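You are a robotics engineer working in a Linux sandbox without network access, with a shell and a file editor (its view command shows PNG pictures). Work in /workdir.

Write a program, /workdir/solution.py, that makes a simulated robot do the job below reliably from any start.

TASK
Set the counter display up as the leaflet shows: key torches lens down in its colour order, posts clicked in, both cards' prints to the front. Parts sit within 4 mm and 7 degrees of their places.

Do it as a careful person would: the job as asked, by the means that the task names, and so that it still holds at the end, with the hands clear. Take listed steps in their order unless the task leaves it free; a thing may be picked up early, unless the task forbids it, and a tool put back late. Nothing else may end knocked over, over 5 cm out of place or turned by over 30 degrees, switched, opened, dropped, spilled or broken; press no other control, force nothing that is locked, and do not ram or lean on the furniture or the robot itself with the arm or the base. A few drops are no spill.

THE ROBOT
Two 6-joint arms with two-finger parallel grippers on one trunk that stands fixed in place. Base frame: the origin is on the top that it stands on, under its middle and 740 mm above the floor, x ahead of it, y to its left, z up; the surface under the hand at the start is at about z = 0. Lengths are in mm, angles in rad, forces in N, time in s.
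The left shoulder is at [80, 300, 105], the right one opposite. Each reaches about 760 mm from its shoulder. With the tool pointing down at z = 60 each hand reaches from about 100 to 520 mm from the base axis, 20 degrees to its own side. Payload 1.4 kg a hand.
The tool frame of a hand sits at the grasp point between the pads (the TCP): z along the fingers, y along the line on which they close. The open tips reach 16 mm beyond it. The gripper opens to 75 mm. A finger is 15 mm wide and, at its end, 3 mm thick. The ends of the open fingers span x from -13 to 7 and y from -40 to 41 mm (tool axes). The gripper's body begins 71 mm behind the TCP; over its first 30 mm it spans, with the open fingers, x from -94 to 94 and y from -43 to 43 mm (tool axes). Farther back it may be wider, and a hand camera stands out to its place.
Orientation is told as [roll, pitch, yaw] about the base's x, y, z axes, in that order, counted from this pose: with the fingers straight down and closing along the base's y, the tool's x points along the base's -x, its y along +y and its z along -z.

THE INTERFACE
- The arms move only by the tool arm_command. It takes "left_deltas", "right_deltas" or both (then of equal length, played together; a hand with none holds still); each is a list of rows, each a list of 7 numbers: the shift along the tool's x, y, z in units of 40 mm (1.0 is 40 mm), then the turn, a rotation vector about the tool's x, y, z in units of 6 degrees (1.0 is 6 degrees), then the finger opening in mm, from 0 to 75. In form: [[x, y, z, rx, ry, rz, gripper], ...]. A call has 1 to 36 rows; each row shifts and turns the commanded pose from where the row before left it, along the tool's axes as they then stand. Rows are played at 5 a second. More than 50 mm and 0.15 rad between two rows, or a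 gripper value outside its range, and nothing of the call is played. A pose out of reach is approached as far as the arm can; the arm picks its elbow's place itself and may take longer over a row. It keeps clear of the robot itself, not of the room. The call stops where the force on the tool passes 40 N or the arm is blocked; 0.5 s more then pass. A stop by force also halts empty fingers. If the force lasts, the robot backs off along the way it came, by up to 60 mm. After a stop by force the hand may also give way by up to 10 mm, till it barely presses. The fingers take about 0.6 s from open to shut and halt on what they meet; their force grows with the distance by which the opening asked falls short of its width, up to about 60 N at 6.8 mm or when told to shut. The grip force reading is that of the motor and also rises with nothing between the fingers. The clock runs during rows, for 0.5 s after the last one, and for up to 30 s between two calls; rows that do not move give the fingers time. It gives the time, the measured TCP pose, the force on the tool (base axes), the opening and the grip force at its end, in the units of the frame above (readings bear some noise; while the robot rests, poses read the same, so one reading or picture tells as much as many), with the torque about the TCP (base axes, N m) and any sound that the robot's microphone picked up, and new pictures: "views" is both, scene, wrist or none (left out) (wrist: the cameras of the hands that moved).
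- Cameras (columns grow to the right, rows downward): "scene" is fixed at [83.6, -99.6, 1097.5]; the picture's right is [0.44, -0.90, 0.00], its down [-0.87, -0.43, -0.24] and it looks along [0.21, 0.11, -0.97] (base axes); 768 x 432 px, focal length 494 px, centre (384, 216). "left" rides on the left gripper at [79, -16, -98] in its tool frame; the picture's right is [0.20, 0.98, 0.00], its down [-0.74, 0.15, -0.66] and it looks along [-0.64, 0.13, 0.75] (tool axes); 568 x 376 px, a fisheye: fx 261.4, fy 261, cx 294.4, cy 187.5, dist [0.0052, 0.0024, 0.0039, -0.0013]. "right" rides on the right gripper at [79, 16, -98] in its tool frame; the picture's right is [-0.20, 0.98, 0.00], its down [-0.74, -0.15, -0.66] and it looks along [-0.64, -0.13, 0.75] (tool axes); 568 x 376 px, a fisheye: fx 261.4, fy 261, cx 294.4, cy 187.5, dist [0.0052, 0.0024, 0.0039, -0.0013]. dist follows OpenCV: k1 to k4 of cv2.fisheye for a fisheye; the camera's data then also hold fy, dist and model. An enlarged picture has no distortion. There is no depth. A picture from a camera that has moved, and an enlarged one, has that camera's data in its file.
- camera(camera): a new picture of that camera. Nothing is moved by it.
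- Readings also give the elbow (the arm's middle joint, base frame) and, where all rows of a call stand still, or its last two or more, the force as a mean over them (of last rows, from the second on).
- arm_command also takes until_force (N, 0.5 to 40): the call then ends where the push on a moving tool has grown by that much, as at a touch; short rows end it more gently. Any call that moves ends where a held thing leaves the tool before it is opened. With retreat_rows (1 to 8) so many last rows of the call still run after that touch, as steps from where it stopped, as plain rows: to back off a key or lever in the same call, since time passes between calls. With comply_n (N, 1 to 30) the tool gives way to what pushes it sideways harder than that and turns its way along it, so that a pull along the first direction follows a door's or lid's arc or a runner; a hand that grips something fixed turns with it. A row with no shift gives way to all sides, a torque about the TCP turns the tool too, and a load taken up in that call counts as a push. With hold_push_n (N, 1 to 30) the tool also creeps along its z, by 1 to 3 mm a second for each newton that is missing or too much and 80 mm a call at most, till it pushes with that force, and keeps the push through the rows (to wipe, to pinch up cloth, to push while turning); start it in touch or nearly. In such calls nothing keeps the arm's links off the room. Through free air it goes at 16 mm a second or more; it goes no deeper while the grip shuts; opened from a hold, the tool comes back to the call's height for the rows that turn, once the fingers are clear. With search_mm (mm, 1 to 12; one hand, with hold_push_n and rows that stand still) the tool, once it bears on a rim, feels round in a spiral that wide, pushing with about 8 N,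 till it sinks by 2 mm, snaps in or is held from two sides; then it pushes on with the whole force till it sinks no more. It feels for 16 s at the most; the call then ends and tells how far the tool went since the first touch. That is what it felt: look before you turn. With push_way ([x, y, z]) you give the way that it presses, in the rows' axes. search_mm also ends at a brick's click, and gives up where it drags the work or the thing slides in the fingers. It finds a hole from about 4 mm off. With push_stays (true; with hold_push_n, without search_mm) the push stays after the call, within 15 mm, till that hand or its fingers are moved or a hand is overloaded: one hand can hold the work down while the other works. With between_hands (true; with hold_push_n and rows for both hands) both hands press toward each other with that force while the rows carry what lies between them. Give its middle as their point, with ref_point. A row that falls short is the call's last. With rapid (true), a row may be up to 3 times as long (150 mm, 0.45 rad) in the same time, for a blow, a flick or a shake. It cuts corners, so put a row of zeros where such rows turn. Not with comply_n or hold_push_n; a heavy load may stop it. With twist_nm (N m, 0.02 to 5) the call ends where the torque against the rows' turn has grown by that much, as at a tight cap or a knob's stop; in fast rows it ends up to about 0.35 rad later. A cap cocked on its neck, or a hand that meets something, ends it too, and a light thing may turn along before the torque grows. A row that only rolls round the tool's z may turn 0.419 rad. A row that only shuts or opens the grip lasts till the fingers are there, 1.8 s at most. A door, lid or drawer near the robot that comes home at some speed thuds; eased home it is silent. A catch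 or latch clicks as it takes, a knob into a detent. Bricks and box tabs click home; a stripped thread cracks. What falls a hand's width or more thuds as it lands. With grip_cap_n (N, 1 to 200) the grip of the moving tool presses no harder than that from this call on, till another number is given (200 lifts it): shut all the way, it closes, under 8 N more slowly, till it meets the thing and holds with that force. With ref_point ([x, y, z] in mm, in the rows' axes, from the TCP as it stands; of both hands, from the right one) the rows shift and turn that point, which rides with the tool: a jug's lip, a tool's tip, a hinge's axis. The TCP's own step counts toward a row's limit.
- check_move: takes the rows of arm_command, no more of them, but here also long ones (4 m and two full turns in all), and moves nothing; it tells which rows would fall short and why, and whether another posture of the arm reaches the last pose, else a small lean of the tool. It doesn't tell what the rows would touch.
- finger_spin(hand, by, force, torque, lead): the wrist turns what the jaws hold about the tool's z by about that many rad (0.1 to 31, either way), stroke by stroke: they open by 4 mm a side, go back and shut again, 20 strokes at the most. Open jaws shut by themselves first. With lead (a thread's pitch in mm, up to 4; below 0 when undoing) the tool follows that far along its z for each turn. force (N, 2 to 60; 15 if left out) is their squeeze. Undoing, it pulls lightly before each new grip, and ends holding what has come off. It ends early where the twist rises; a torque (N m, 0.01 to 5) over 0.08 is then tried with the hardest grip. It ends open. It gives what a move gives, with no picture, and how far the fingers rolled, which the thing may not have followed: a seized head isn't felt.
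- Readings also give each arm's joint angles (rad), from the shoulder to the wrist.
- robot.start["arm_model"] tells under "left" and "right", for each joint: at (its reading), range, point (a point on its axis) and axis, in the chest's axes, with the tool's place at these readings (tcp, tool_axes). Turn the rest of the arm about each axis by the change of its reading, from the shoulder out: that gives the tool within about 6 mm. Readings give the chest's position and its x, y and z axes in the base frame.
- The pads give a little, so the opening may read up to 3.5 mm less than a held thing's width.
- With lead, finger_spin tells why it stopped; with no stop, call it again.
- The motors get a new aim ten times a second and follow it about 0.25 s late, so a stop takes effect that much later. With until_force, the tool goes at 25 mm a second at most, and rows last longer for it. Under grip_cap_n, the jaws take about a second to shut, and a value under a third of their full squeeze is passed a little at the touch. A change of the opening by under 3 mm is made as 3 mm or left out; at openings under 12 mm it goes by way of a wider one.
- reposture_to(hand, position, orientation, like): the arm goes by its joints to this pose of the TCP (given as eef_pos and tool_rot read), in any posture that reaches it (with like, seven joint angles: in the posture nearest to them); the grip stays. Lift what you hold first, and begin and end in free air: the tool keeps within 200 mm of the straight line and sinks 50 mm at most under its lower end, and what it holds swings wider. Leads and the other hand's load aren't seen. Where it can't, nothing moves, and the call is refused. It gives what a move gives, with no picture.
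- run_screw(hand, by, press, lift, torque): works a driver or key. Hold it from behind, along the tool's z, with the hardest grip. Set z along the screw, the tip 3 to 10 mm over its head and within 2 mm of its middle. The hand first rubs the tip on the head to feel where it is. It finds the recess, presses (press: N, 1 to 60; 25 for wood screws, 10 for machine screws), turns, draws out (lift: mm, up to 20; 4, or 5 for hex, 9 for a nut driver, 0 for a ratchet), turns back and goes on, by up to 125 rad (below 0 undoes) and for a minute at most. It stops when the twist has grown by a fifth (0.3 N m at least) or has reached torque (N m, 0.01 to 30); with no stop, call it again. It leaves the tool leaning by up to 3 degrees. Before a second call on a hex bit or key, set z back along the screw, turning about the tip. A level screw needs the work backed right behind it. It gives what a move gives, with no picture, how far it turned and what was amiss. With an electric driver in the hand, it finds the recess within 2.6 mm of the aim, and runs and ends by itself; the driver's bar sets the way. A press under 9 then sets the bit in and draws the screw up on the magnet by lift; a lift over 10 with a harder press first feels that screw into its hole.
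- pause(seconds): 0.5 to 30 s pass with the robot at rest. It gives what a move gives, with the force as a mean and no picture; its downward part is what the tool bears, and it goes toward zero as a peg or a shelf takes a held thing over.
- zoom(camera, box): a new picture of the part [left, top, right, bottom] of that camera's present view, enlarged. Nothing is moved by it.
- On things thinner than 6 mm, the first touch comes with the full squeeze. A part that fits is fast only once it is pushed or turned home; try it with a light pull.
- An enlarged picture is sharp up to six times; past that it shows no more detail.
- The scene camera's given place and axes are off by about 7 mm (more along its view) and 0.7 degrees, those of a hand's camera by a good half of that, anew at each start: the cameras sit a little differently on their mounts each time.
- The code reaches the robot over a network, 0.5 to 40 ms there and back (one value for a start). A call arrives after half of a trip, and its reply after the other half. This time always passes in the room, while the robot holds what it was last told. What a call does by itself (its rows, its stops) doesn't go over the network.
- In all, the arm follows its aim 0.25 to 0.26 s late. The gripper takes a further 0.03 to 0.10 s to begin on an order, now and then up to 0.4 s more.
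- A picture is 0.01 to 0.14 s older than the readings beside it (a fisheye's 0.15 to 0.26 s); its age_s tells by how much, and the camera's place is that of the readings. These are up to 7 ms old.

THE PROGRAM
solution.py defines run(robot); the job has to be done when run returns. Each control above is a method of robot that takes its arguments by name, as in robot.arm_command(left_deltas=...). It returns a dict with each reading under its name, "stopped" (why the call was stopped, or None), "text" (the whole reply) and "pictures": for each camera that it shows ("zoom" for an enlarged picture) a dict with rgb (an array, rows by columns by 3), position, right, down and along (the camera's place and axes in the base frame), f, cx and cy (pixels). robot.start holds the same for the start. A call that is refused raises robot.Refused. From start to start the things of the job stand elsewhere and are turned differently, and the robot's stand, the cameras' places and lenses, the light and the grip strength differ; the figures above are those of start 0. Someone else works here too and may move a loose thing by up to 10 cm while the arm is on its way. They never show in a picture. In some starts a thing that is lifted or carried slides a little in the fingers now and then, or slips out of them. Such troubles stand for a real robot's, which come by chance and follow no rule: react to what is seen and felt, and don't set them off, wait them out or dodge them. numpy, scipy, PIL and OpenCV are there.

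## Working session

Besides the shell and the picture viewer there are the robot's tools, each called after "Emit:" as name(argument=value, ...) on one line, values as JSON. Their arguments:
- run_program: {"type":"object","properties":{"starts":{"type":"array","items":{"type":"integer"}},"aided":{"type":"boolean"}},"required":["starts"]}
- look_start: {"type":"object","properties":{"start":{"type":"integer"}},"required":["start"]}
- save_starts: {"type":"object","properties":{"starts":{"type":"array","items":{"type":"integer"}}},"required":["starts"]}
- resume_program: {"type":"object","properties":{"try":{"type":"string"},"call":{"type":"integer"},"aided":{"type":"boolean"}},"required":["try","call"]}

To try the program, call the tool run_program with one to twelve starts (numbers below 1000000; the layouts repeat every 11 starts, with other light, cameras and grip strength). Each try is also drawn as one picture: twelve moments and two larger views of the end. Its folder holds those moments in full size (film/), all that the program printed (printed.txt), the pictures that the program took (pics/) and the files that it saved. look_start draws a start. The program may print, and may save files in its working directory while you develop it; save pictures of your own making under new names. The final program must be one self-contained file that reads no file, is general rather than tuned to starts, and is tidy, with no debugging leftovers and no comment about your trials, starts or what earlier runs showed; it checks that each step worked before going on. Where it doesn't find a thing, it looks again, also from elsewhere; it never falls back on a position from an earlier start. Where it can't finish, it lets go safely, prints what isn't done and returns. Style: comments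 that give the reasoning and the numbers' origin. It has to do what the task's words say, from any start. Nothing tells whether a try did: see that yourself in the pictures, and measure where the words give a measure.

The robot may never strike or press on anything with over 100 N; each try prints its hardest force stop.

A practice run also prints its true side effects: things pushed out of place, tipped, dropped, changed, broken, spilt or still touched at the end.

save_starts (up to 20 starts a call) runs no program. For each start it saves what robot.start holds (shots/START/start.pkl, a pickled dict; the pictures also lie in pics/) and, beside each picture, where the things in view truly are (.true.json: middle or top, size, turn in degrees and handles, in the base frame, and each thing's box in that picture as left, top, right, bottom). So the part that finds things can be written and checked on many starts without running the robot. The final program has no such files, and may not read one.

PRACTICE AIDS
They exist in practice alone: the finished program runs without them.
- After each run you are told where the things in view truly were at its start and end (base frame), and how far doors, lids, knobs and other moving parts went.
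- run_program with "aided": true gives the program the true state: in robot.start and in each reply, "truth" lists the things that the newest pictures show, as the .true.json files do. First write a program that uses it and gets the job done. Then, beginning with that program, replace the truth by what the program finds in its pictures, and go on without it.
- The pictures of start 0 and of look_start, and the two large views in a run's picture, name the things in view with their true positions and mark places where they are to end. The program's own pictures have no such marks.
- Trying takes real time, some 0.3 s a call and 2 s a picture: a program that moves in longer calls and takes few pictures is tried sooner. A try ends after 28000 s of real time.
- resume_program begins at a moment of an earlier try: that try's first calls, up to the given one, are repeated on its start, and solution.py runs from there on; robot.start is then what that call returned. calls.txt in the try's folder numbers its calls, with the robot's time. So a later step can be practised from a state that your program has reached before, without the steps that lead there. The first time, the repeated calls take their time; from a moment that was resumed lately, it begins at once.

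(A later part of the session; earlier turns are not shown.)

Emit:
run_program(starts=[0,1,2,3,4,5,6,7,8,9,10], aided=true)

```text
start 0: the program ran to its end; ended at 1129 s after 801 calls; force stops 0; side effects: none; picture: runs/024_start0/film.png
truly, at the start (base frame, mm): display base middle [355.0, -84.0, 15.0], turned 93.0 degrees; low step middle [602.0, -240.0, 12.0], turned 94.0 degrees; key torch middle [373.0, 182.0, 11.0], turned 66.0 degrees; key torch middle [186.0, 28.0, 11.0], turned 61.0 degrees; key torch middle [480.0, 201.0, 11.0], turned 98.0 degrees; key torch middle [259.0, 244.0, 11.0], turned 87.0 degrees; tall step middle [206.0, -347.0, 24.0], turned -81.0 degrees; key torch middle [262.0, 103.0, 11.0], turned 89.0 degrees; key torch middle [394.0, 289.0, 11.0], turned 69.0 degrees; key torch middle [233.0, 332.0, 11.0], turned 88.0 degrees; key torch middle [408.0, 95.0, 11.0], turned 95.0 degrees; post cap middle [479.0, -34.0, 8.0], turned -23.0 degrees; post cap middle [181.0, 134.0, 8.0], turned -72.0 degrees; header card middle [466.0, -356.0, 36.0], turned -82.0 degrees; price card middle [415.0, -363.0, 23.0], turned -82.0 degrees; display post middle [401.0, -264.0, 84.0], turned -82.0 degrees
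truly, at the end (base frame, mm): display base middle [292.0, -112.0, 15.0], turned 10.0 degrees; low step middle [297.0, -141.0, 22.0], turned -170.0 degrees; key torch middle [312.0, -88.0, 74.0], turned 10.0 degrees; key torch middle [274.0, -145.0, 50.0], turned 9.0 degrees; key torch middle [322.0, -137.0, 50.0], turned 10.0 degrees; key torch middle [265.0, -97.0, 74.0], turned 10.0 degrees; tall step middle [288.0, -91.0, 34.0], turned -169.0 degrees; key torch middle [218.0, -105.0, 74.0], turned 10.0 degrees; key torch middle [369.0, -128.0, 50.0], turned 10.0 degrees; key torch middle [227.0, -154.0, 50.0], turned 10.0 degrees; key torch middle [359.0, -78.0, 74.0], turned 10.0 degrees; post cap middle [379.0, -36.0, 165.0], turned 10.0 degrees; post cap middle [183.0, -72.0, 165.0], turned 11.0 degrees; header card middle [280.0, -54.0, 125.0], turned 10.0 degrees; price card middle [303.0, -174.0, 27.0], turned 10.0 degrees; display post middle [183.0, -72.0, 88.0], turned 11.0 degrees
The display is set up.
real 1736 s; misses 0.5/0 0.4/0 0.4/1 0.7/2 0.4/1 0.6/1 0.8/2 0.5/1 0.6/2 0.6/2 0.0/0 0.0/0 1.3/0 0.5/0 0.8/0 1.1/1

start 1: the program ran to its end; ended at 1246 s after 872 calls; force stops 0; side effects: none; picture: runs/024_start1/film.png
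truly, at the start (base frame, mm): display base middle [362.0, -108.0, 15.0], turned 4.0 degrees; low step middle [107.0, -107.0, 12.0], turned -86.0 degrees; key torch middle [478.0, 150.0, 11.0], turned 90.0 degrees; key torch middle [186.0, 78.0, 11.0], turned 93.0 degrees; key torch middle [406.0, 331.0, 11.0], turned 71.0 degrees; key torch middle [195.0, 231.0, 11.0], turned 60.0 degrees; tall step middle [220.0, -460.0, 24.0], turned -103.0 degrees; key torch middle [290.0, 183.0, 11.0], turned 69.0 degrees; key torch middle [414.0, 254.0, 11.0], turned 75.0 degrees; key torch middle [299.0, 342.0, 11.0], turned 35.0 degrees; key torch middle [485.0, 37.0, 11.0], turned 107.0 degrees; post cap middle [480.0, 284.0, 8.0], turned 47.0 degrees; post cap middle [311.0, 57.0, 8.0], turned -121.0 degrees; header card middle [586.0, -257.0, 36.0], turned -92.0 degrees; price card middle [534.0, -256.0, 23.0], turned -92.0 degrees; display post middle [537.0, -156.0, 84.0], turned -92.0 degrees
truly, at the end (base frame, mm): display base middle [329.0, -143.0, 15.0], turned 0.0 degrees; low step middle [329.0, -171.0, 22.0], turned 0.0 degrees; key torch middle [353.0, -121.0, 74.0], turned -1.0 degrees; key torch middle [305.0, -171.0, 50.0], turned -1.0 degrees; key torch middle [353.0, -171.0, 50.0], turned -1.0 degrees; key torch middle [305.0, -121.0, 74.0], turned -1.0 degrees; tall step middle [329.0, -121.0, 34.0], turned 0.0 degrees; key torch middle [257.0, -121.0, 74.0], turned 0.0 degrees; key torch middle [401.0, -171.0, 50.0], turned -1.0 degrees; key torch middle [257.0, -171.0, 50.0], turned -1.0 degrees; key torch middle [402.0, -121.0, 74.0], turned 0.0 degrees; post cap middle [430.0, -84.0, 165.0], turned 179.0 degrees; post cap middle [230.0,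 -83.0, 165.0], turned -2.0 degrees; header card middle [330.0, -83.0, 125.0], turned 0.0 degrees; price card middle [329.0, -205.0, 27.0], turned -1.0 degrees; display post middle [230.0, -83.0, 88.0], turned -1.0 degrees
The display is set up.
real 1836 s; misses 0.3/0 0.1/0 0.7/1 0.3/0 0.4/0 0.6/1 0.2/1 0.5/1 0.3/1 0.8/1 0.1/0 0.1/0 0.7/0 0.2/1 0.5/0 0.4/0

start 2: the program ran to its end; ended at 1227 s after 854 calls; force stops 0; side effects: none; picture: runs/024_start2/film.png
truly, at the start (base frame, mm): display base middle [269.0, -273.0, 15.0], turned -12.0 degrees; low step middle [99.0, -493.0, 12.0], turned -46.0 degrees; key torch middle [418.0, -14.0, 11.0], turned 77.0 degrees; key torch middle [280.0, -130.0, 11.0], turned 101.0 degrees; key torch middle [384.0, 110.0, 11.0], turned 71.0 degrees; key torch middle [254.0, 39.0, 11.0], turned 77.0 degrees; tall step middle [432.0, -525.0, 24.0], turned -66.0 degrees; key torch middle [157.0, -66.0, 11.0], turned 98.0 degrees; key torch middle [407.0, 47.0, 11.0], turned 81.0 degrees; key torch middle [206.0, 118.0, 11.0], turned 95.0 degrees; key torch middle [385.0, -117.0, 11.0], turned 108.0 degrees; post cap middle [301.0, 196.0, 8.0], turned 16.0 degrees; post cap middle [452.0, 111.0, 8.0], turned 66.0 degrees; header card middle [581.0, -475.0, 36.0], turned -93.0 degrees; price card middle [529.0, -472.0, 23.0], turned -93.0 degrees; display post middle [534.0, -372.0, 84.0], turned -93.0 degrees
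truly, at the end (base frame, mm): display base middle [269.0, -273.0, 15.0], turned -12.0 degrees; low step middle [263.0, -302.0, 22.0], turned 168.0 degrees; key torch middle [298.0, -259.0, 74.0], turned -14.0 degrees; key torch middle [344.0, -269.0, 74.0], turned -13.0 degrees; key torch middle [287.0, -307.0, 50.0], turned -14.0 degrees; key torch middle [250.0, -249.0, 74.0], turned -14.0 degrees; tall step middle [274.0, -253.0, 34.0], turned -12.0 degrees; key torch middle [204.0, -239.0, 74.0], turned -13.0 degrees; key torch middle [334.0, -318.0, 50.0], turned -13.0 degrees; key torch middle [193.0, -288.0, 50.0], turned -13.0 degrees; key torch middle [240.0, -297.0, 50.0], turned -14.0 degrees; post cap middle [380.0, -237.0, 165.0], turned -12.0 degrees; post cap middle [184.0, -194.0, 165.0], turned 168.0 degrees; header card middle [282.0, -216.0, 125.0], turned -12.0 degrees; price card middle [256.0, -335.0, 27.0], turned -13.0 degrees; display post middle [184.0, -194.0, 88.0], turned -13.0 degrees
The display is set up.
real 1832 s; misses 0.7/0 0.7/0 0.3/1 0.6/1 0.7/1 0.3/2 0.8/2 0.5/1 0.4/3 0.7/2 0.1/0 0.1/0 0.9/4 0.3/0 0.4/0 0.7/0

start 3: the program ran to its end; ended at 1196 s after 835 calls; force stops 0; side effects: none; picture: runs/024_start3/film.png
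truly, at the start (base frame, mm): display base middle [278.0, -273.0, 15.0], turned -54.0 degrees; low step middle [569.0, -508.0, 12.0], turned 91.0 degrees; key torch middle [384.0, -24.0, 11.0], turned 74.0 degrees; key torch middle [284.0, -87.0, 11.0], turned 84.0 degrees; key torch middle [469.0, 136.0, 11.0], turned 32.0 degrees; key torch middle [164.0, 26.0, 11.0], turned 69.0 degrees; tall step middle [171.0, -471.0, 24.0], turned -178.0 degrees; key torch middle [283.0, 18.0, 11.0], turned 61.0 degrees; key torch middle [469.0, -29.0, 11.0], turned 89.0 degrees; key torch middle [335.0, 132.0, 11.0], turned 47.0 degrees; key torch middle [406.0, -95.0, 11.0], turned 84.0 degrees; post cap middle [100.0, -105.0, 8.0], turned 120.0 degrees; post cap middle [483.0, -137.0, 8.0], turned -82.0 degrees; header card middle [463.0, -568.0, 36.0], turned -94.0 degrees; price card middle [411.0, -564.0, 23.0], turned -94.0 degrees; display post middle [418.0, -465.0, 84.0], turned -94.0 degrees
truly, at the end (base frame, mm): display base middle [334.0, -275.0, 15.0], turned -17.0 degrees; low step middle [326.0, -303.0, 22.0], turned 163.0 degrees; key torch middle [363.0, -263.0, 74.0], turned -17.0 degrees; key torch middle [303.0, -296.0, 50.0], turned -18.0 degrees; key torch middle [349.0, -310.0, 50.0], turned -18.0 degrees; key torch middle [394.0, -323.0, 50.0], turned -17.0 degrees; tall step middle [341.0, -255.0, 34.0], turned 163.0 degrees; key torch middle [271.0, -234.0, 74.0], turned -18.0 degrees; key torch middle [318.0, -248.0, 74.0], turned -17.0 degrees; key torch middle [256.0, -282.0, 50.0], turned -18.0 degrees; key torch middle [409.0, -277.0, 74.0], turned -17.0 degrees; post cap middle [201.0, -224.0, 12.0], turned 4.0 degrees; post cap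 middle [448.0, -401.0, 10.0], turned -64.0 degrees; header card middle [352.0, -219.0, 125.0], turned -17.0 degrees; price card middle [316.0, -335.0, 27.0], turned -17.0 degrees; display post middle [256.0, -189.0, 88.0], turned -17.0 degrees
Stopped: the cap could not be brought to its place.
Not in place: cap, cap
real 1934 s; misses 0.5/0 0.4/0 0.4/1 0.4/1 0.6/1 0.4/1 0.5/1 0.5/2 0.6/1 0.7/2 0.1/0 0.1/0 0.3/0 0.5/0

start 4: the program ran to its end; ended at 1279 s after 878 calls; force stops 0; side effects: none; picture: runs/024_start4/film.png
truly, at the start (base frame, mm): display base middle [182.0, 107.0, 15.0], turned 83.0 degrees; low step middle [261.0, -107.0, 12.0], turned -20.0 degrees; key torch middle [406.0, 386.0, 11.0], turned 75.0 degrees; key torch middle [382.0, 200.0, 11.0], turned 82.0 degrees; key torch middle [401.0, 516.0, 11.0], turned 63.0 degrees; key torch middle [194.0, 345.0, 11.0], turned 71.0 degrees; tall step middle [398.0, 60.0, 24.0], turned -158.0 degrees; key torch middle [287.0, 396.0, 11.0], turned 92.0 degrees; key torch middle [385.0, 448.0, 11.0], turned 81.0 degrees; key torch middle [206.0, 487.0, 11.0], turned 75.0 degrees; key torch middle [403.0, 316.0, 11.0], turned 59.0 degrees; post cap middle [572.0, 38.0, 8.0], turned 120.0 degrees; post cap middle [233.0, 570.0, 8.0], turned 64.0 degrees; header card middle [489.0, -168.0, 36.0], turned -90.0 degrees; price card middle [437.0, -169.0, 23.0], turned -90.0 degrees; display post middle [437.0, -69.0, 84.0], turned -90.0 degrees
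truly, at the end (base frame, mm): display base middle [267.0, -142.0, 15.0], turned 3.0 degrees; low step middle [269.0, -171.0, 22.0], turned -177.0 degrees; key torch middle [290.0, -120.0, 74.0], turned 2.0 degrees; key torch middle [337.0, -118.0, 74.0], turned 2.0 degrees; key torch middle [294.0, -170.0, 50.0], turned 2.0 degrees; key torch middle [241.0, -123.0, 74.0], turned 3.0 degrees; tall step middle [266.0, -122.0, 34.0], turned -177.0 degrees; key torch middle [194.0, -125.0, 74.0], turned 3.0 degrees; key torch middle [341.0, -167.0, 50.0], turned 2.0 degrees; key torch middle [197.0, -176.0, 50.0], turned 3.0 degrees; key torch middle [245.0, -173.0, 50.0], turned 2.0 degrees; post cap middle [164.0, -89.0, 165.0], turned 0.0 degrees; post cap middle [364.0, -78.0, 165.0], turned -177.0 degrees; header card middle [264.0, -83.0, 125.0], turned 3.0 degrees; price card middle [271.0, -205.0, 27.0], turned 3.0 degrees; display post middle [164.0, -89.0, 88.0], turned 3.0 degrees
The display is set up.
real 1908 s; misses 0.3/0 0.4/0 0.7/1 1.0/2 0.7/1 0.4/2 0.7/2 0.4/1 0.7/1 0.8/1 0.1/0 0.0/0 0.8/0 0.2/1 0.6/0 0.8/0

start 5: the program ran to its end; ended at 1203 s after 800 calls; force stops 0; side effects: none; picture: runs/024_start5/film.png
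truly, at the start (base frame, mm): display base middle [261.0, -278.0, 15.0], turned -126.0 degrees; low step middle [145.0, -503.0, 12.0], turned -33.0 degrees; key torch middle [413.0, -17.0, 11.0], turned 75.0 degrees; key torch middle [303.0, -100.0, 11.0], turned 79.0 degrees; key torch middle [411.0, 154.0, 11.0], turned 48.0 degrees; key torch middle [285.0, 48.0, 11.0], turned 81.0 degrees; tall step middle [347.0, -541.0, 24.0], turned -97.0 degrees; key torch middle [291.0, -27.0, 11.0], turned 76.0 degrees; key torch middle [372.0, 81.0, 11.0], turned 79.0 degrees; key torch middle [187.0, 67.0, 11.0], turned 61.0 degrees; key torch middle [399.0, -101.0, 11.0], turned 74.0 degrees; post cap middle [440.0, -253.0, 8.0], turned -86.0 degrees; post cap middle [122.0, -89.0, 8.0], turned 95.0 degrees; header card middle [534.0, -541.0, 36.0], turned -61.0 degrees; price card middle [488.0, -566.0, 23.0], turned -61.0 degrees; display post middle [440.0, -478.0, 84.0], turned -61.0 degrees
truly, at the end (base frame, mm): display base middle [284.0, -305.0, 15.0], turned -171.0 degrees; low step middle [280.0, -277.0, 22.0], turned 9.0 degrees; key torch middle [278.0, -319.0, 76.0], turned -170.0 degrees; key torch middle [217.0, -337.0, 74.0], turned -166.0 degrees; key torch middle [257.0, -281.0, 50.0], turned -172.0 degrees; key torch middle [312.0, -322.0, 74.0], turned -171.0 degrees; tall step middle [288.0, -326.0, 34.0], turned 9.0 degrees; key torch middle [360.0, -314.0, 74.0], turned -171.0 degrees; key torch middle [209.0, -289.0, 50.0], turned -171.0 degrees; key torch middle [351.0, -265.0, 50.0], turned -171.0 degrees; key torch middle [303.0, -273.0, 50.0], turned -171.0 degrees; post cap middle [206.0, -115.0, 8.0], turned -105.0 degrees;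 post cap middle [122.0, -89.0, 8.0], turned 95.0 degrees; header card middle [534.0, -541.0, 36.0], turned -61.0 degrees; price card middle [488.0, -566.0, 23.0], turned -61.0 degrees; display post middle [393.0, -347.0, 88.0], turned 9.0 degrees
Stopped: the header card could not be brought to its place.
Not in place: header card, cap, cap, price card
real 1742 s; misses 0.5/0 0.6/0 0.9/1 0.6/1 1.0/1 0.5/1 0.3/1 0.8/1 0.7/0 1.1/1 0.1/0 0.0/0

start 6: the program ran to its end; ended at 1218 s after 937 calls; force stops 0; side effects: none; picture: runs/024_start6/film.png
truly, at the start (base frame, mm): display base middle [358.0, -270.0, 15.0], turned 164.0 degrees; low step middle [138.0, -498.0, 12.0], turned 130.0 degrees; key torch middle [369.0, -13.0, 11.0], turned 83.0 degrees; key torch middle [281.0, -110.0, 11.0], turned 71.0 degrees; key torch middle [408.0, 148.0, 11.0], turned 96.0 degrees; key torch middle [225.0, 41.0, 11.0], turned 81.0 degrees; tall step middle [349.0, -521.0, 24.0], turned 68.0 degrees; key torch middle [264.0, -33.0, 11.0], turned 84.0 degrees; key torch middle [468.0, 13.0, 11.0], turned 98.0 degrees; key torch middle [337.0, 68.0, 11.0], turned 74.0 degrees; key torch middle [385.0, -118.0, 11.0], turned 102.0 degrees; post cap middle [129.0, -225.0, 8.0], turned 156.0 degrees; post cap middle [383.0, 246.0, 8.0], turned 77.0 degrees; header card middle [539.0, -538.0, 36.0], turned -103.0 degrees; price card middle [489.0, -526.0, 23.0], turned -103.0 degrees; display post middle [512.0, -429.0, 84.0], turned -103.0 degrees
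truly, at the end (base frame, mm): display base middle [358.0, -282.0, 15.0], turned -173.0 degrees; low step middle [355.0, -253.0, 22.0], turned -173.0 degrees; key torch middle [337.0, -305.0, 74.0], turned -173.0 degrees; key torch middle [290.0, -311.0, 74.0], turned -173.0 degrees; key torch middle [332.0, -255.0, 50.0], turned -174.0 degrees; key torch middle [283.0, -261.0, 50.0], turned -174.0 degrees; tall step middle [361.0, -302.0, 34.0], turned -173.0 degrees; key torch middle [433.0, -293.0, 74.0], turned -174.0 degrees; key torch middle [385.0, -300.0, 74.0], turned -174.0 degrees; key torch middle [426.0, -244.0, 50.0], turned -174.0 degrees; key torch middle [378.0, -249.0, 50.0], turned -174.0 degrees; post cap middle [129.0, -225.0, 8.0], turned 156.0 degrees; post cap middle [383.0, 246.0, 8.0], turned 77.0 degrees; header card middle [366.0, -340.0, 125.0], turned -173.0 degrees; price card middle [454.0, -500.0, 23.0], turned -138.0 degrees; display post middle [465.0, -328.0, 88.0], turned -174.0 degrees
Stopped: the cap could not be brought to its place.
Not in place: cap, cap, price card
real 2011 s; misses 0.6/0 0.2/0 0.6/2 0.5/1 0.6/2 0.6/1 0.6/1 0.4/3 0.5/2 1.0/1 0.1/0 0.0/0 0.8/1

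start 7: the program ran to its end; ended at 135 s after 91 calls; force stops 0; side effects: none; picture: runs/024_start7/film.png
truly, at the start (base frame, mm): display base middle [270.0, -238.0, 15.0], turned -92.0 degrees; low step middle [29.0, -484.0, 12.0], turned -54.0 degrees; key torch middle [421.0, -8.0, 11.0], turned 89.0 degrees; key torch middle [123.0, -103.0, 11.0], turned 96.0 degrees; key torch middle [422.0, 186.0, 11.0], turned 89.0 degrees; key torch middle [127.0, 22.0, 11.0], turned 112.0 degrees; tall step middle [275.0, -489.0, 24.0], turned -68.0 degrees; key torch middle [240.0, 1.0, 11.0], turned 89.0 degrees; key torch middle [328.0, 139.0, 11.0], turned 46.0 degrees; key torch middle [165.0, 196.0, 11.0], turned 96.0 degrees; key torch middle [327.0, -55.0, 11.0], turned 54.0 degrees; post cap middle [437.0, 74.0, 8.0], turned 68.0 degrees; post cap middle [451.0, -163.0, 8.0], turned 35.0 degrees; header card middle [480.0, -438.0, 36.0], turned -116.0 degrees; price card middle [432.0, -414.0, 23.0], turned -116.0 degrees; display post middle [478.0, -325.0, 84.0], turned -116.0 degrees
truly, at the end (base frame, mm): display base middle [270.0, -238.0, 15.0], turned -92.0 degrees; low step middle [29.0, -484.0, 12.0], turned -54.0 degrees; key torch middle [421.0, -8.0, 11.0], turned 89.0 degrees; key torch middle [123.0, -103.0, 11.0], turned 96.0 degrees; key torch middle [422.0, 186.0, 11.0], turned 89.0 degrees; key torch middle [127.0, 22.0, 11.0], turned 112.0 degrees; tall step middle [275.0, -489.0, 24.0], turned -68.0 degrees; key torch middle [240.0, 1.0, 11.0], turned 89.0 degrees; key torch middle [328.0, 139.0, 11.0], turned 46.0 degrees; key torch middle [165.0, 196.0, 11.0], turned 96.0 degrees; key torch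 middle [327.0, -55.0, 11.0], turned 54.0 degrees; post cap middle [437.0, 74.0, 8.0], turned 68.0 degrees; post cap middle [451.0, -163.0, 8.0], turned 35.0 degrees; header card middle [480.0, -438.0, 36.0], turned -116.0 degrees; price card middle [432.0, -414.0, 23.0], turned -116.0 degrees; display post middle [478.0, -325.0, 84.0], turned -116.0 degrees
Stopped: not found: rack.
Not in place: all parts
real 319 s; misses

start 8: the program ran to its end; ended at 122 s after 82 calls; force stops 0; side effects: none; picture: runs/024_start8/film.png
truly, at the start (base frame, mm): display base middle [288.0, -79.0, 15.0], turned 169.0 degrees; low step middle [171.0, -371.0, 12.0], turned -87.0 degrees; key torch middle [361.0, 180.0, 11.0], turned 81.0 degrees; key torch middle [122.0, 70.0, 11.0], turned 46.0 degrees; key torch middle [324.0, 327.0, 11.0], turned 65.0 degrees; key torch middle [163.0, 242.0, 11.0], turned 75.0 degrees; tall step middle [244.0, -401.0, 24.0], turned 88.0 degrees; key torch middle [229.0, 96.0, 11.0], turned 97.0 degrees; key torch middle [443.0, 155.0, 11.0], turned 82.0 degrees; key torch middle [226.0, 346.0, 11.0], turned 59.0 degrees; key torch middle [318.0, 58.0, 11.0], turned 95.0 degrees; post cap middle [384.0, 255.0, 8.0], turned 169.0 degrees; post cap middle [426.0, 62.0, 8.0], turned 149.0 degrees; header card middle [421.0, -400.0, 36.0], turned -114.0 degrees; price card middle [373.0, -379.0, 23.0], turned -114.0 degrees; display post middle [414.0, -287.0, 84.0], turned -114.0 degrees
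truly, at the end (base frame, mm): display base middle [288.0, -79.0, 15.0], turned 169.0 degrees; low step middle [171.0, -371.0, 12.0], turned -87.0 degrees; key torch middle [361.0, 180.0, 11.0], turned 81.0 degrees; key torch middle [122.0, 70.0, 11.0], turned 46.0 degrees; key torch middle [324.0, 327.0, 11.0], turned 65.0 degrees; key torch middle [163.0, 242.0, 11.0], turned 75.0 degrees; tall step middle [244.0, -401.0, 24.0], turned 88.0 degrees; key torch middle [229.0, 96.0, 11.0], turned 97.0 degrees; key torch middle [443.0, 155.0, 11.0], turned 82.0 degrees; key torch middle [226.0, 346.0, 11.0], turned 59.0 degrees; key torch middle [318.0, 58.0, 11.0], turned 95.0 degrees; post cap middle [384.0, 255.0, 8.0], turned 169.0 degrees; post cap middle [426.0, 62.0, 8.0], turned 149.0 degrees; header card middle [421.0, -400.0, 36.0], turned -114.0 degrees; price card middle [373.0, -379.0, 23.0], turned -114.0 degrees; display post middle [414.0, -287.0, 84.0], turned -114.0 degrees
Stopped: no free place to look from.
Not in place: all parts
real 314 s; misses

start 9: the program ran to its end; ended at 1131 s after 684 calls; force stops 0; side effects: none; picture: runs/024_start9/film.png
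truly, at the start (base frame, mm): display base middle [385.0, 217.0, 15.0], turned -85.0 degrees; low step middle [140.0, 146.0, 12.0], turned -152.0 degrees; key torch middle [380.0, 482.0, 11.0], turned 66.0 degrees; key torch middle [240.0, 392.0, 11.0], turned 104.0 degrees; key torch middle [409.0, 624.0, 11.0], turned 107.0 degrees; key torch middle [277.0, 543.0, 11.0], turned 80.0 degrees; tall step middle [239.0, -143.0, 24.0], turned -40.0 degrees; key torch middle [238.0, 472.0, 11.0], turned 96.0 degrees; key torch middle [380.0, 548.0, 11.0], turned 79.0 degrees; key torch middle [309.0, 652.0, 11.0], turned 91.0 degrees; key torch middle [363.0, 409.0, 11.0], turned 86.0 degrees; post cap middle [209.0, 313.0, 8.0], turned 92.0 degrees; post cap middle [220.0, 607.0, 8.0], turned 128.0 degrees; header card middle [521.0, -47.0, 36.0], turned -70.0 degrees; price card middle [472.0, -65.0, 23.0], turned -70.0 degrees; display post middle [437.0, 29.0, 84.0], turned -70.0 degrees
truly, at the end (base frame, mm): display base middle [386.0, 217.0, 15.0], turned -85.0 degrees; low step middle [357.0, 215.0, 22.0], turned 95.0 degrees; key torch middle [408.0, 194.0, 74.0], turned -85.0 degrees; key torch middle [354.0, 238.0, 50.0], turned -86.0 degrees; key torch middle [359.0, 191.0, 50.0], turned -86.0 degrees; key torch middle [363.0, 143.0, 50.0], turned -85.0 degrees; tall step middle [407.0, 218.0, 34.0], turned -85.0 degrees; key torch middle [401.0, 290.0, 74.0], turned -85.0 degrees; key torch middle [405.0, 242.0, 74.0], turned -85.0 degrees; key torch middle [351.0, 286.0, 50.0], turned -85.0 degrees; key torch middle [413.0, 147.0, 74.0], turned -88.0 degrees; post cap middle [209.0, 313.0, 8.0], turned 92.0 degrees; post cap middle [220.0,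 607.0, 8.0], turned 128.0 degrees; header card middle [521.0, -47.0, 36.0], turned -70.0 degrees; price card middle [472.0, -65.0, 23.0], turned -70.0 degrees; display post middle [436.0, 321.0, 88.0], turned -85.0 degrees
Stopped: the header card could not be brought to its place.
Not in place: header card, cap, cap, price card
real 1662 s; misses 0.5/0 0.6/0 0.8/3 0.6/0 0.6/1 0.6/2 0.5/1 0.9/1 0.8/1 1.0/1 0.0/0 0.0/0

start 10: the program ran to its end; ended at 100 s after 76 calls; force stops 0; side effects: none; picture: runs/024_start10/film.png
truly, at the start (base frame, mm): display base middle [340.0, -273.0, 15.0], turned 27.0 degrees; low step middle [80.0, -477.0, 12.0], turned 159.0 degrees; key torch middle [389.0, -13.0, 11.0], turned 79.0 degrees; key torch middle [265.0, -100.0, 11.0], turned 69.0 degrees; key torch middle [413.0, 156.0, 11.0], turned 100.0 degrees; key torch middle [287.0, 39.0, 11.0], turned 77.0 degrees; tall step middle [355.0, -537.0, 24.0], turned -116.0 degrees; key torch middle [269.0, -25.0, 11.0], turned 73.0 degrees; key torch middle [447.0, 64.0, 11.0], turned 77.0 degrees; key torch middle [280.0, 107.0, 11.0], turned 77.0 degrees; key torch middle [401.0, -106.0, 11.0], turned 89.0 degrees; post cap middle [151.0, 85.0, 8.0], turned 50.0 degrees; post cap middle [153.0, -76.0, 8.0], turned 133.0 degrees; header card middle [610.0, -525.0, 36.0], turned -109.0 degrees; price card middle [561.0, -508.0, 23.0], turned -109.0 degrees; display post middle [529.0, -603.0, 84.0], turned -109.0 degrees
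truly, at the end (base frame, mm): display base middle [340.0, -273.0, 15.0], turned 27.0 degrees; low step middle [80.0, -477.0, 12.0], turned 159.0 degrees; key torch middle [389.0, -13.0, 11.0], turned 79.0 degrees; key torch middle [265.0, -100.0, 11.0], turned 69.0 degrees; key torch middle [413.0, 156.0, 11.0], turned 100.0 degrees; key torch middle [287.0, 39.0, 11.0], turned 77.0 degrees; tall step middle [355.0, -537.0, 24.0], turned -116.0 degrees; key torch middle [269.0, -25.0, 11.0], turned 73.0 degrees; key torch middle [447.0, 64.0, 11.0], turned 77.0 degrees; key torch middle [280.0, 107.0, 11.0], turned 77.0 degrees; key torch middle [401.0, -106.0, 11.0], turned 89.0 degrees; post cap middle [151.0, 85.0, 8.0], turned 50.0 degrees; post cap middle [153.0, -76.0, 8.0], turned 133.0 degrees; header card middle [610.0, -525.0, 36.0], turned -109.0 degrees; price card middle [561.0, -508.0, 23.0], turned -109.0 degrees; display post middle [593.0, -414.0, 84.0], turned -109.0 degrees
Stopped: no free place to look from.
Not in place: all parts
real 241 s; misses
```

```bash
cd /workdir && python3 dev/sum.py 024 && wc -l src/*.py
```

```text
== 024_start0 views 305 calls 801 1736 s unseen 16 steps 46 | The display is set up.
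    lose base @L76 v39
    TR the base is not where it was @L77 v39
    >> arm_command stopped in row 14 (left hand): the held thing left the tool; the commanded pose is now the measured one ['stopped in row 14 (left hand) @L401 v116
    TR the yellow torch has left the left hand @L402 v116
    lose yellow torch @L404 v116
    >> arm_command stopped in row 1 (left hand): the held thing left the tool; the commanded pose is now the measured one ['stopped in row 1 (left hand):  @L693 v188
    TR the purple torch has left the left hand @L694 v188
    lose purple torch @L696 v188
== 024_start1 views 297 calls 872 1835 s unseen 19 steps 46 | The display is set up.
    >> arm_command stopped in row 7 (left hand): the held thing left the tool; the commanded pose is now the measured one ['stopped in row 7 (left hand):  @L220 v64
    TR the green torch has left the left hand @L221 v64
    lose green torch @L223 v64
    move rack right @L967 v223
    lowerF cap right set in @L1093 v245
    move rack right @L1288 v294
== 024_start2 views 306 calls 854 1832 s unseen 12 steps 43 | The display is set up.
    move rack right @L866 v233
    lowerF cap right set in @L1057 v269
    move rack right @L1170 v303
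== 024_start3 views 353 calls 835 1934 s unseen 31 steps 42 | Not in place: cap, cap
    >> arm_command None ['heard: thud'] @L1127 v317
    lose cap @L1230 v349,349
    TR not seen in its seat: cap, cap @L1232 v349
    TR the cap could not be brought to its place @L1259 v353
== 024_start4 views 303 calls 878 1908 s unseen 8 steps 46 | The display is set up.
    clear_away low step @L64 v39
    move rack left @L895 v228
    move rack right @L1213 v300
== 024_start5 views 268 calls 800 1742 s unseen 12 steps 38 | Not in place: header card, cap, cap, price card
    clear_away cap @L88 v71
    >> arm_command None ["right hand out of reach, approached as far as the arm can: row 2 (row 2: the arm would meet the robot's body; short by 4.0 mm an @L896 v240
    TR the right arm stopped short: out of reach @L898 v240
    TR the right arm cannot reach a pose @L952 v246
    TR the fingers shut to 0 mm on the post, not to 14 mm @L1004 v253
    >> arm_command stopped in row 2 (right hand): the held thing left the tool; the commanded pose is now the measured one ['stopped in row 2 (right hand) @L1027 v256
    TR the right arm stopped short: stopped in row 2 (right hand): the held thing left the tool; the commanded pose is now the measured one @L1028 v256
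    move rack @L1099 v268
    TR no way to move the rack @L1100 v268
    move rack @L1103 v268
    TR no way to move the rack @L1104 v268
    move rack @L1107 v268
    TR no way to move the rack @L1108 v268
    move rack @L1111 v268
    ... 16
== 024_start6 views 266 calls 937 2011 s unseen 5 steps 39 | Not in place: cap, cap, price card
    lowerF post right set in @L750 v206,208,210
    TR the post does not go into its seat @L801 v210
    lowerF post right set in @L830 v213,215,217
    TR the post does not go into its seat @L878 v217
    lowerF post right set in @L907 v220,222,224
    TR the post does not go into its seat @L954 v224
    lowerF post right set in @L986 v227,229,231
    TR the post does not go into its seat @L1037 v231
    lowerF post right set in @L1066 v234,236,238
    TR the post does not go into its seat @L1117 v238
    lowerF post right set in @L1147 v241,243
    move rack right @L1276 v253
    TR the cap could not be brought to its place @L1374 v266
== 024_start7 views 71 calls 91 319 s unseen 1 steps 0 | Not in place: all parts
    TR not found: rack @L65 v71
== 024_start8 views 65 calls 82 314 s unseen 0 steps 0 | Not in place: all parts
    TR no free place to look from @L58 v65
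== 024_start9 views 239 calls 684 1662 s unseen 6 steps 42 | Not in place: header card, cap, cap, price card
    >> arm_command None ['stops so far: 1'] @L869 v232,232,232,232,233,233,234,234,234,234,235,236,236,237,237,238,238,238,238
    >> arm_command None ['stops so far: 2'] @L932 v238,238,238,238
    move rack @L947 v239
    TR no way to move the rack @L948 v239
    move rack @L951 v239
    TR no way to move the rack @L952 v239
    move rack @L955 v239
    TR no way to move the rack @L956 v239
    move rack @L959 v239
    TR no way to move the rack @L960 v239
    TR the header card could not be brought to its place @L973 v239
    >> arm_command None ['stops so far: 2'] @L977 v239,239
== 024_start10 views 57 calls 76 241 s unseen 0 steps 0 | Not in place: all parts
    TR no free place to look from @L49 v57
   182 src/a_geom.py
   101 src/b_belief.py
   192 src/c_arm.py
   246 src/d_parts.py
   300 src/e_fit.py
   162 src/f_find.py
   235 src/g_hand.py
   242 src/h_cell.py
   159 src/i_plan.py
   295 src/j_skill.py
   187 src/k_job.py
  2301 total
```

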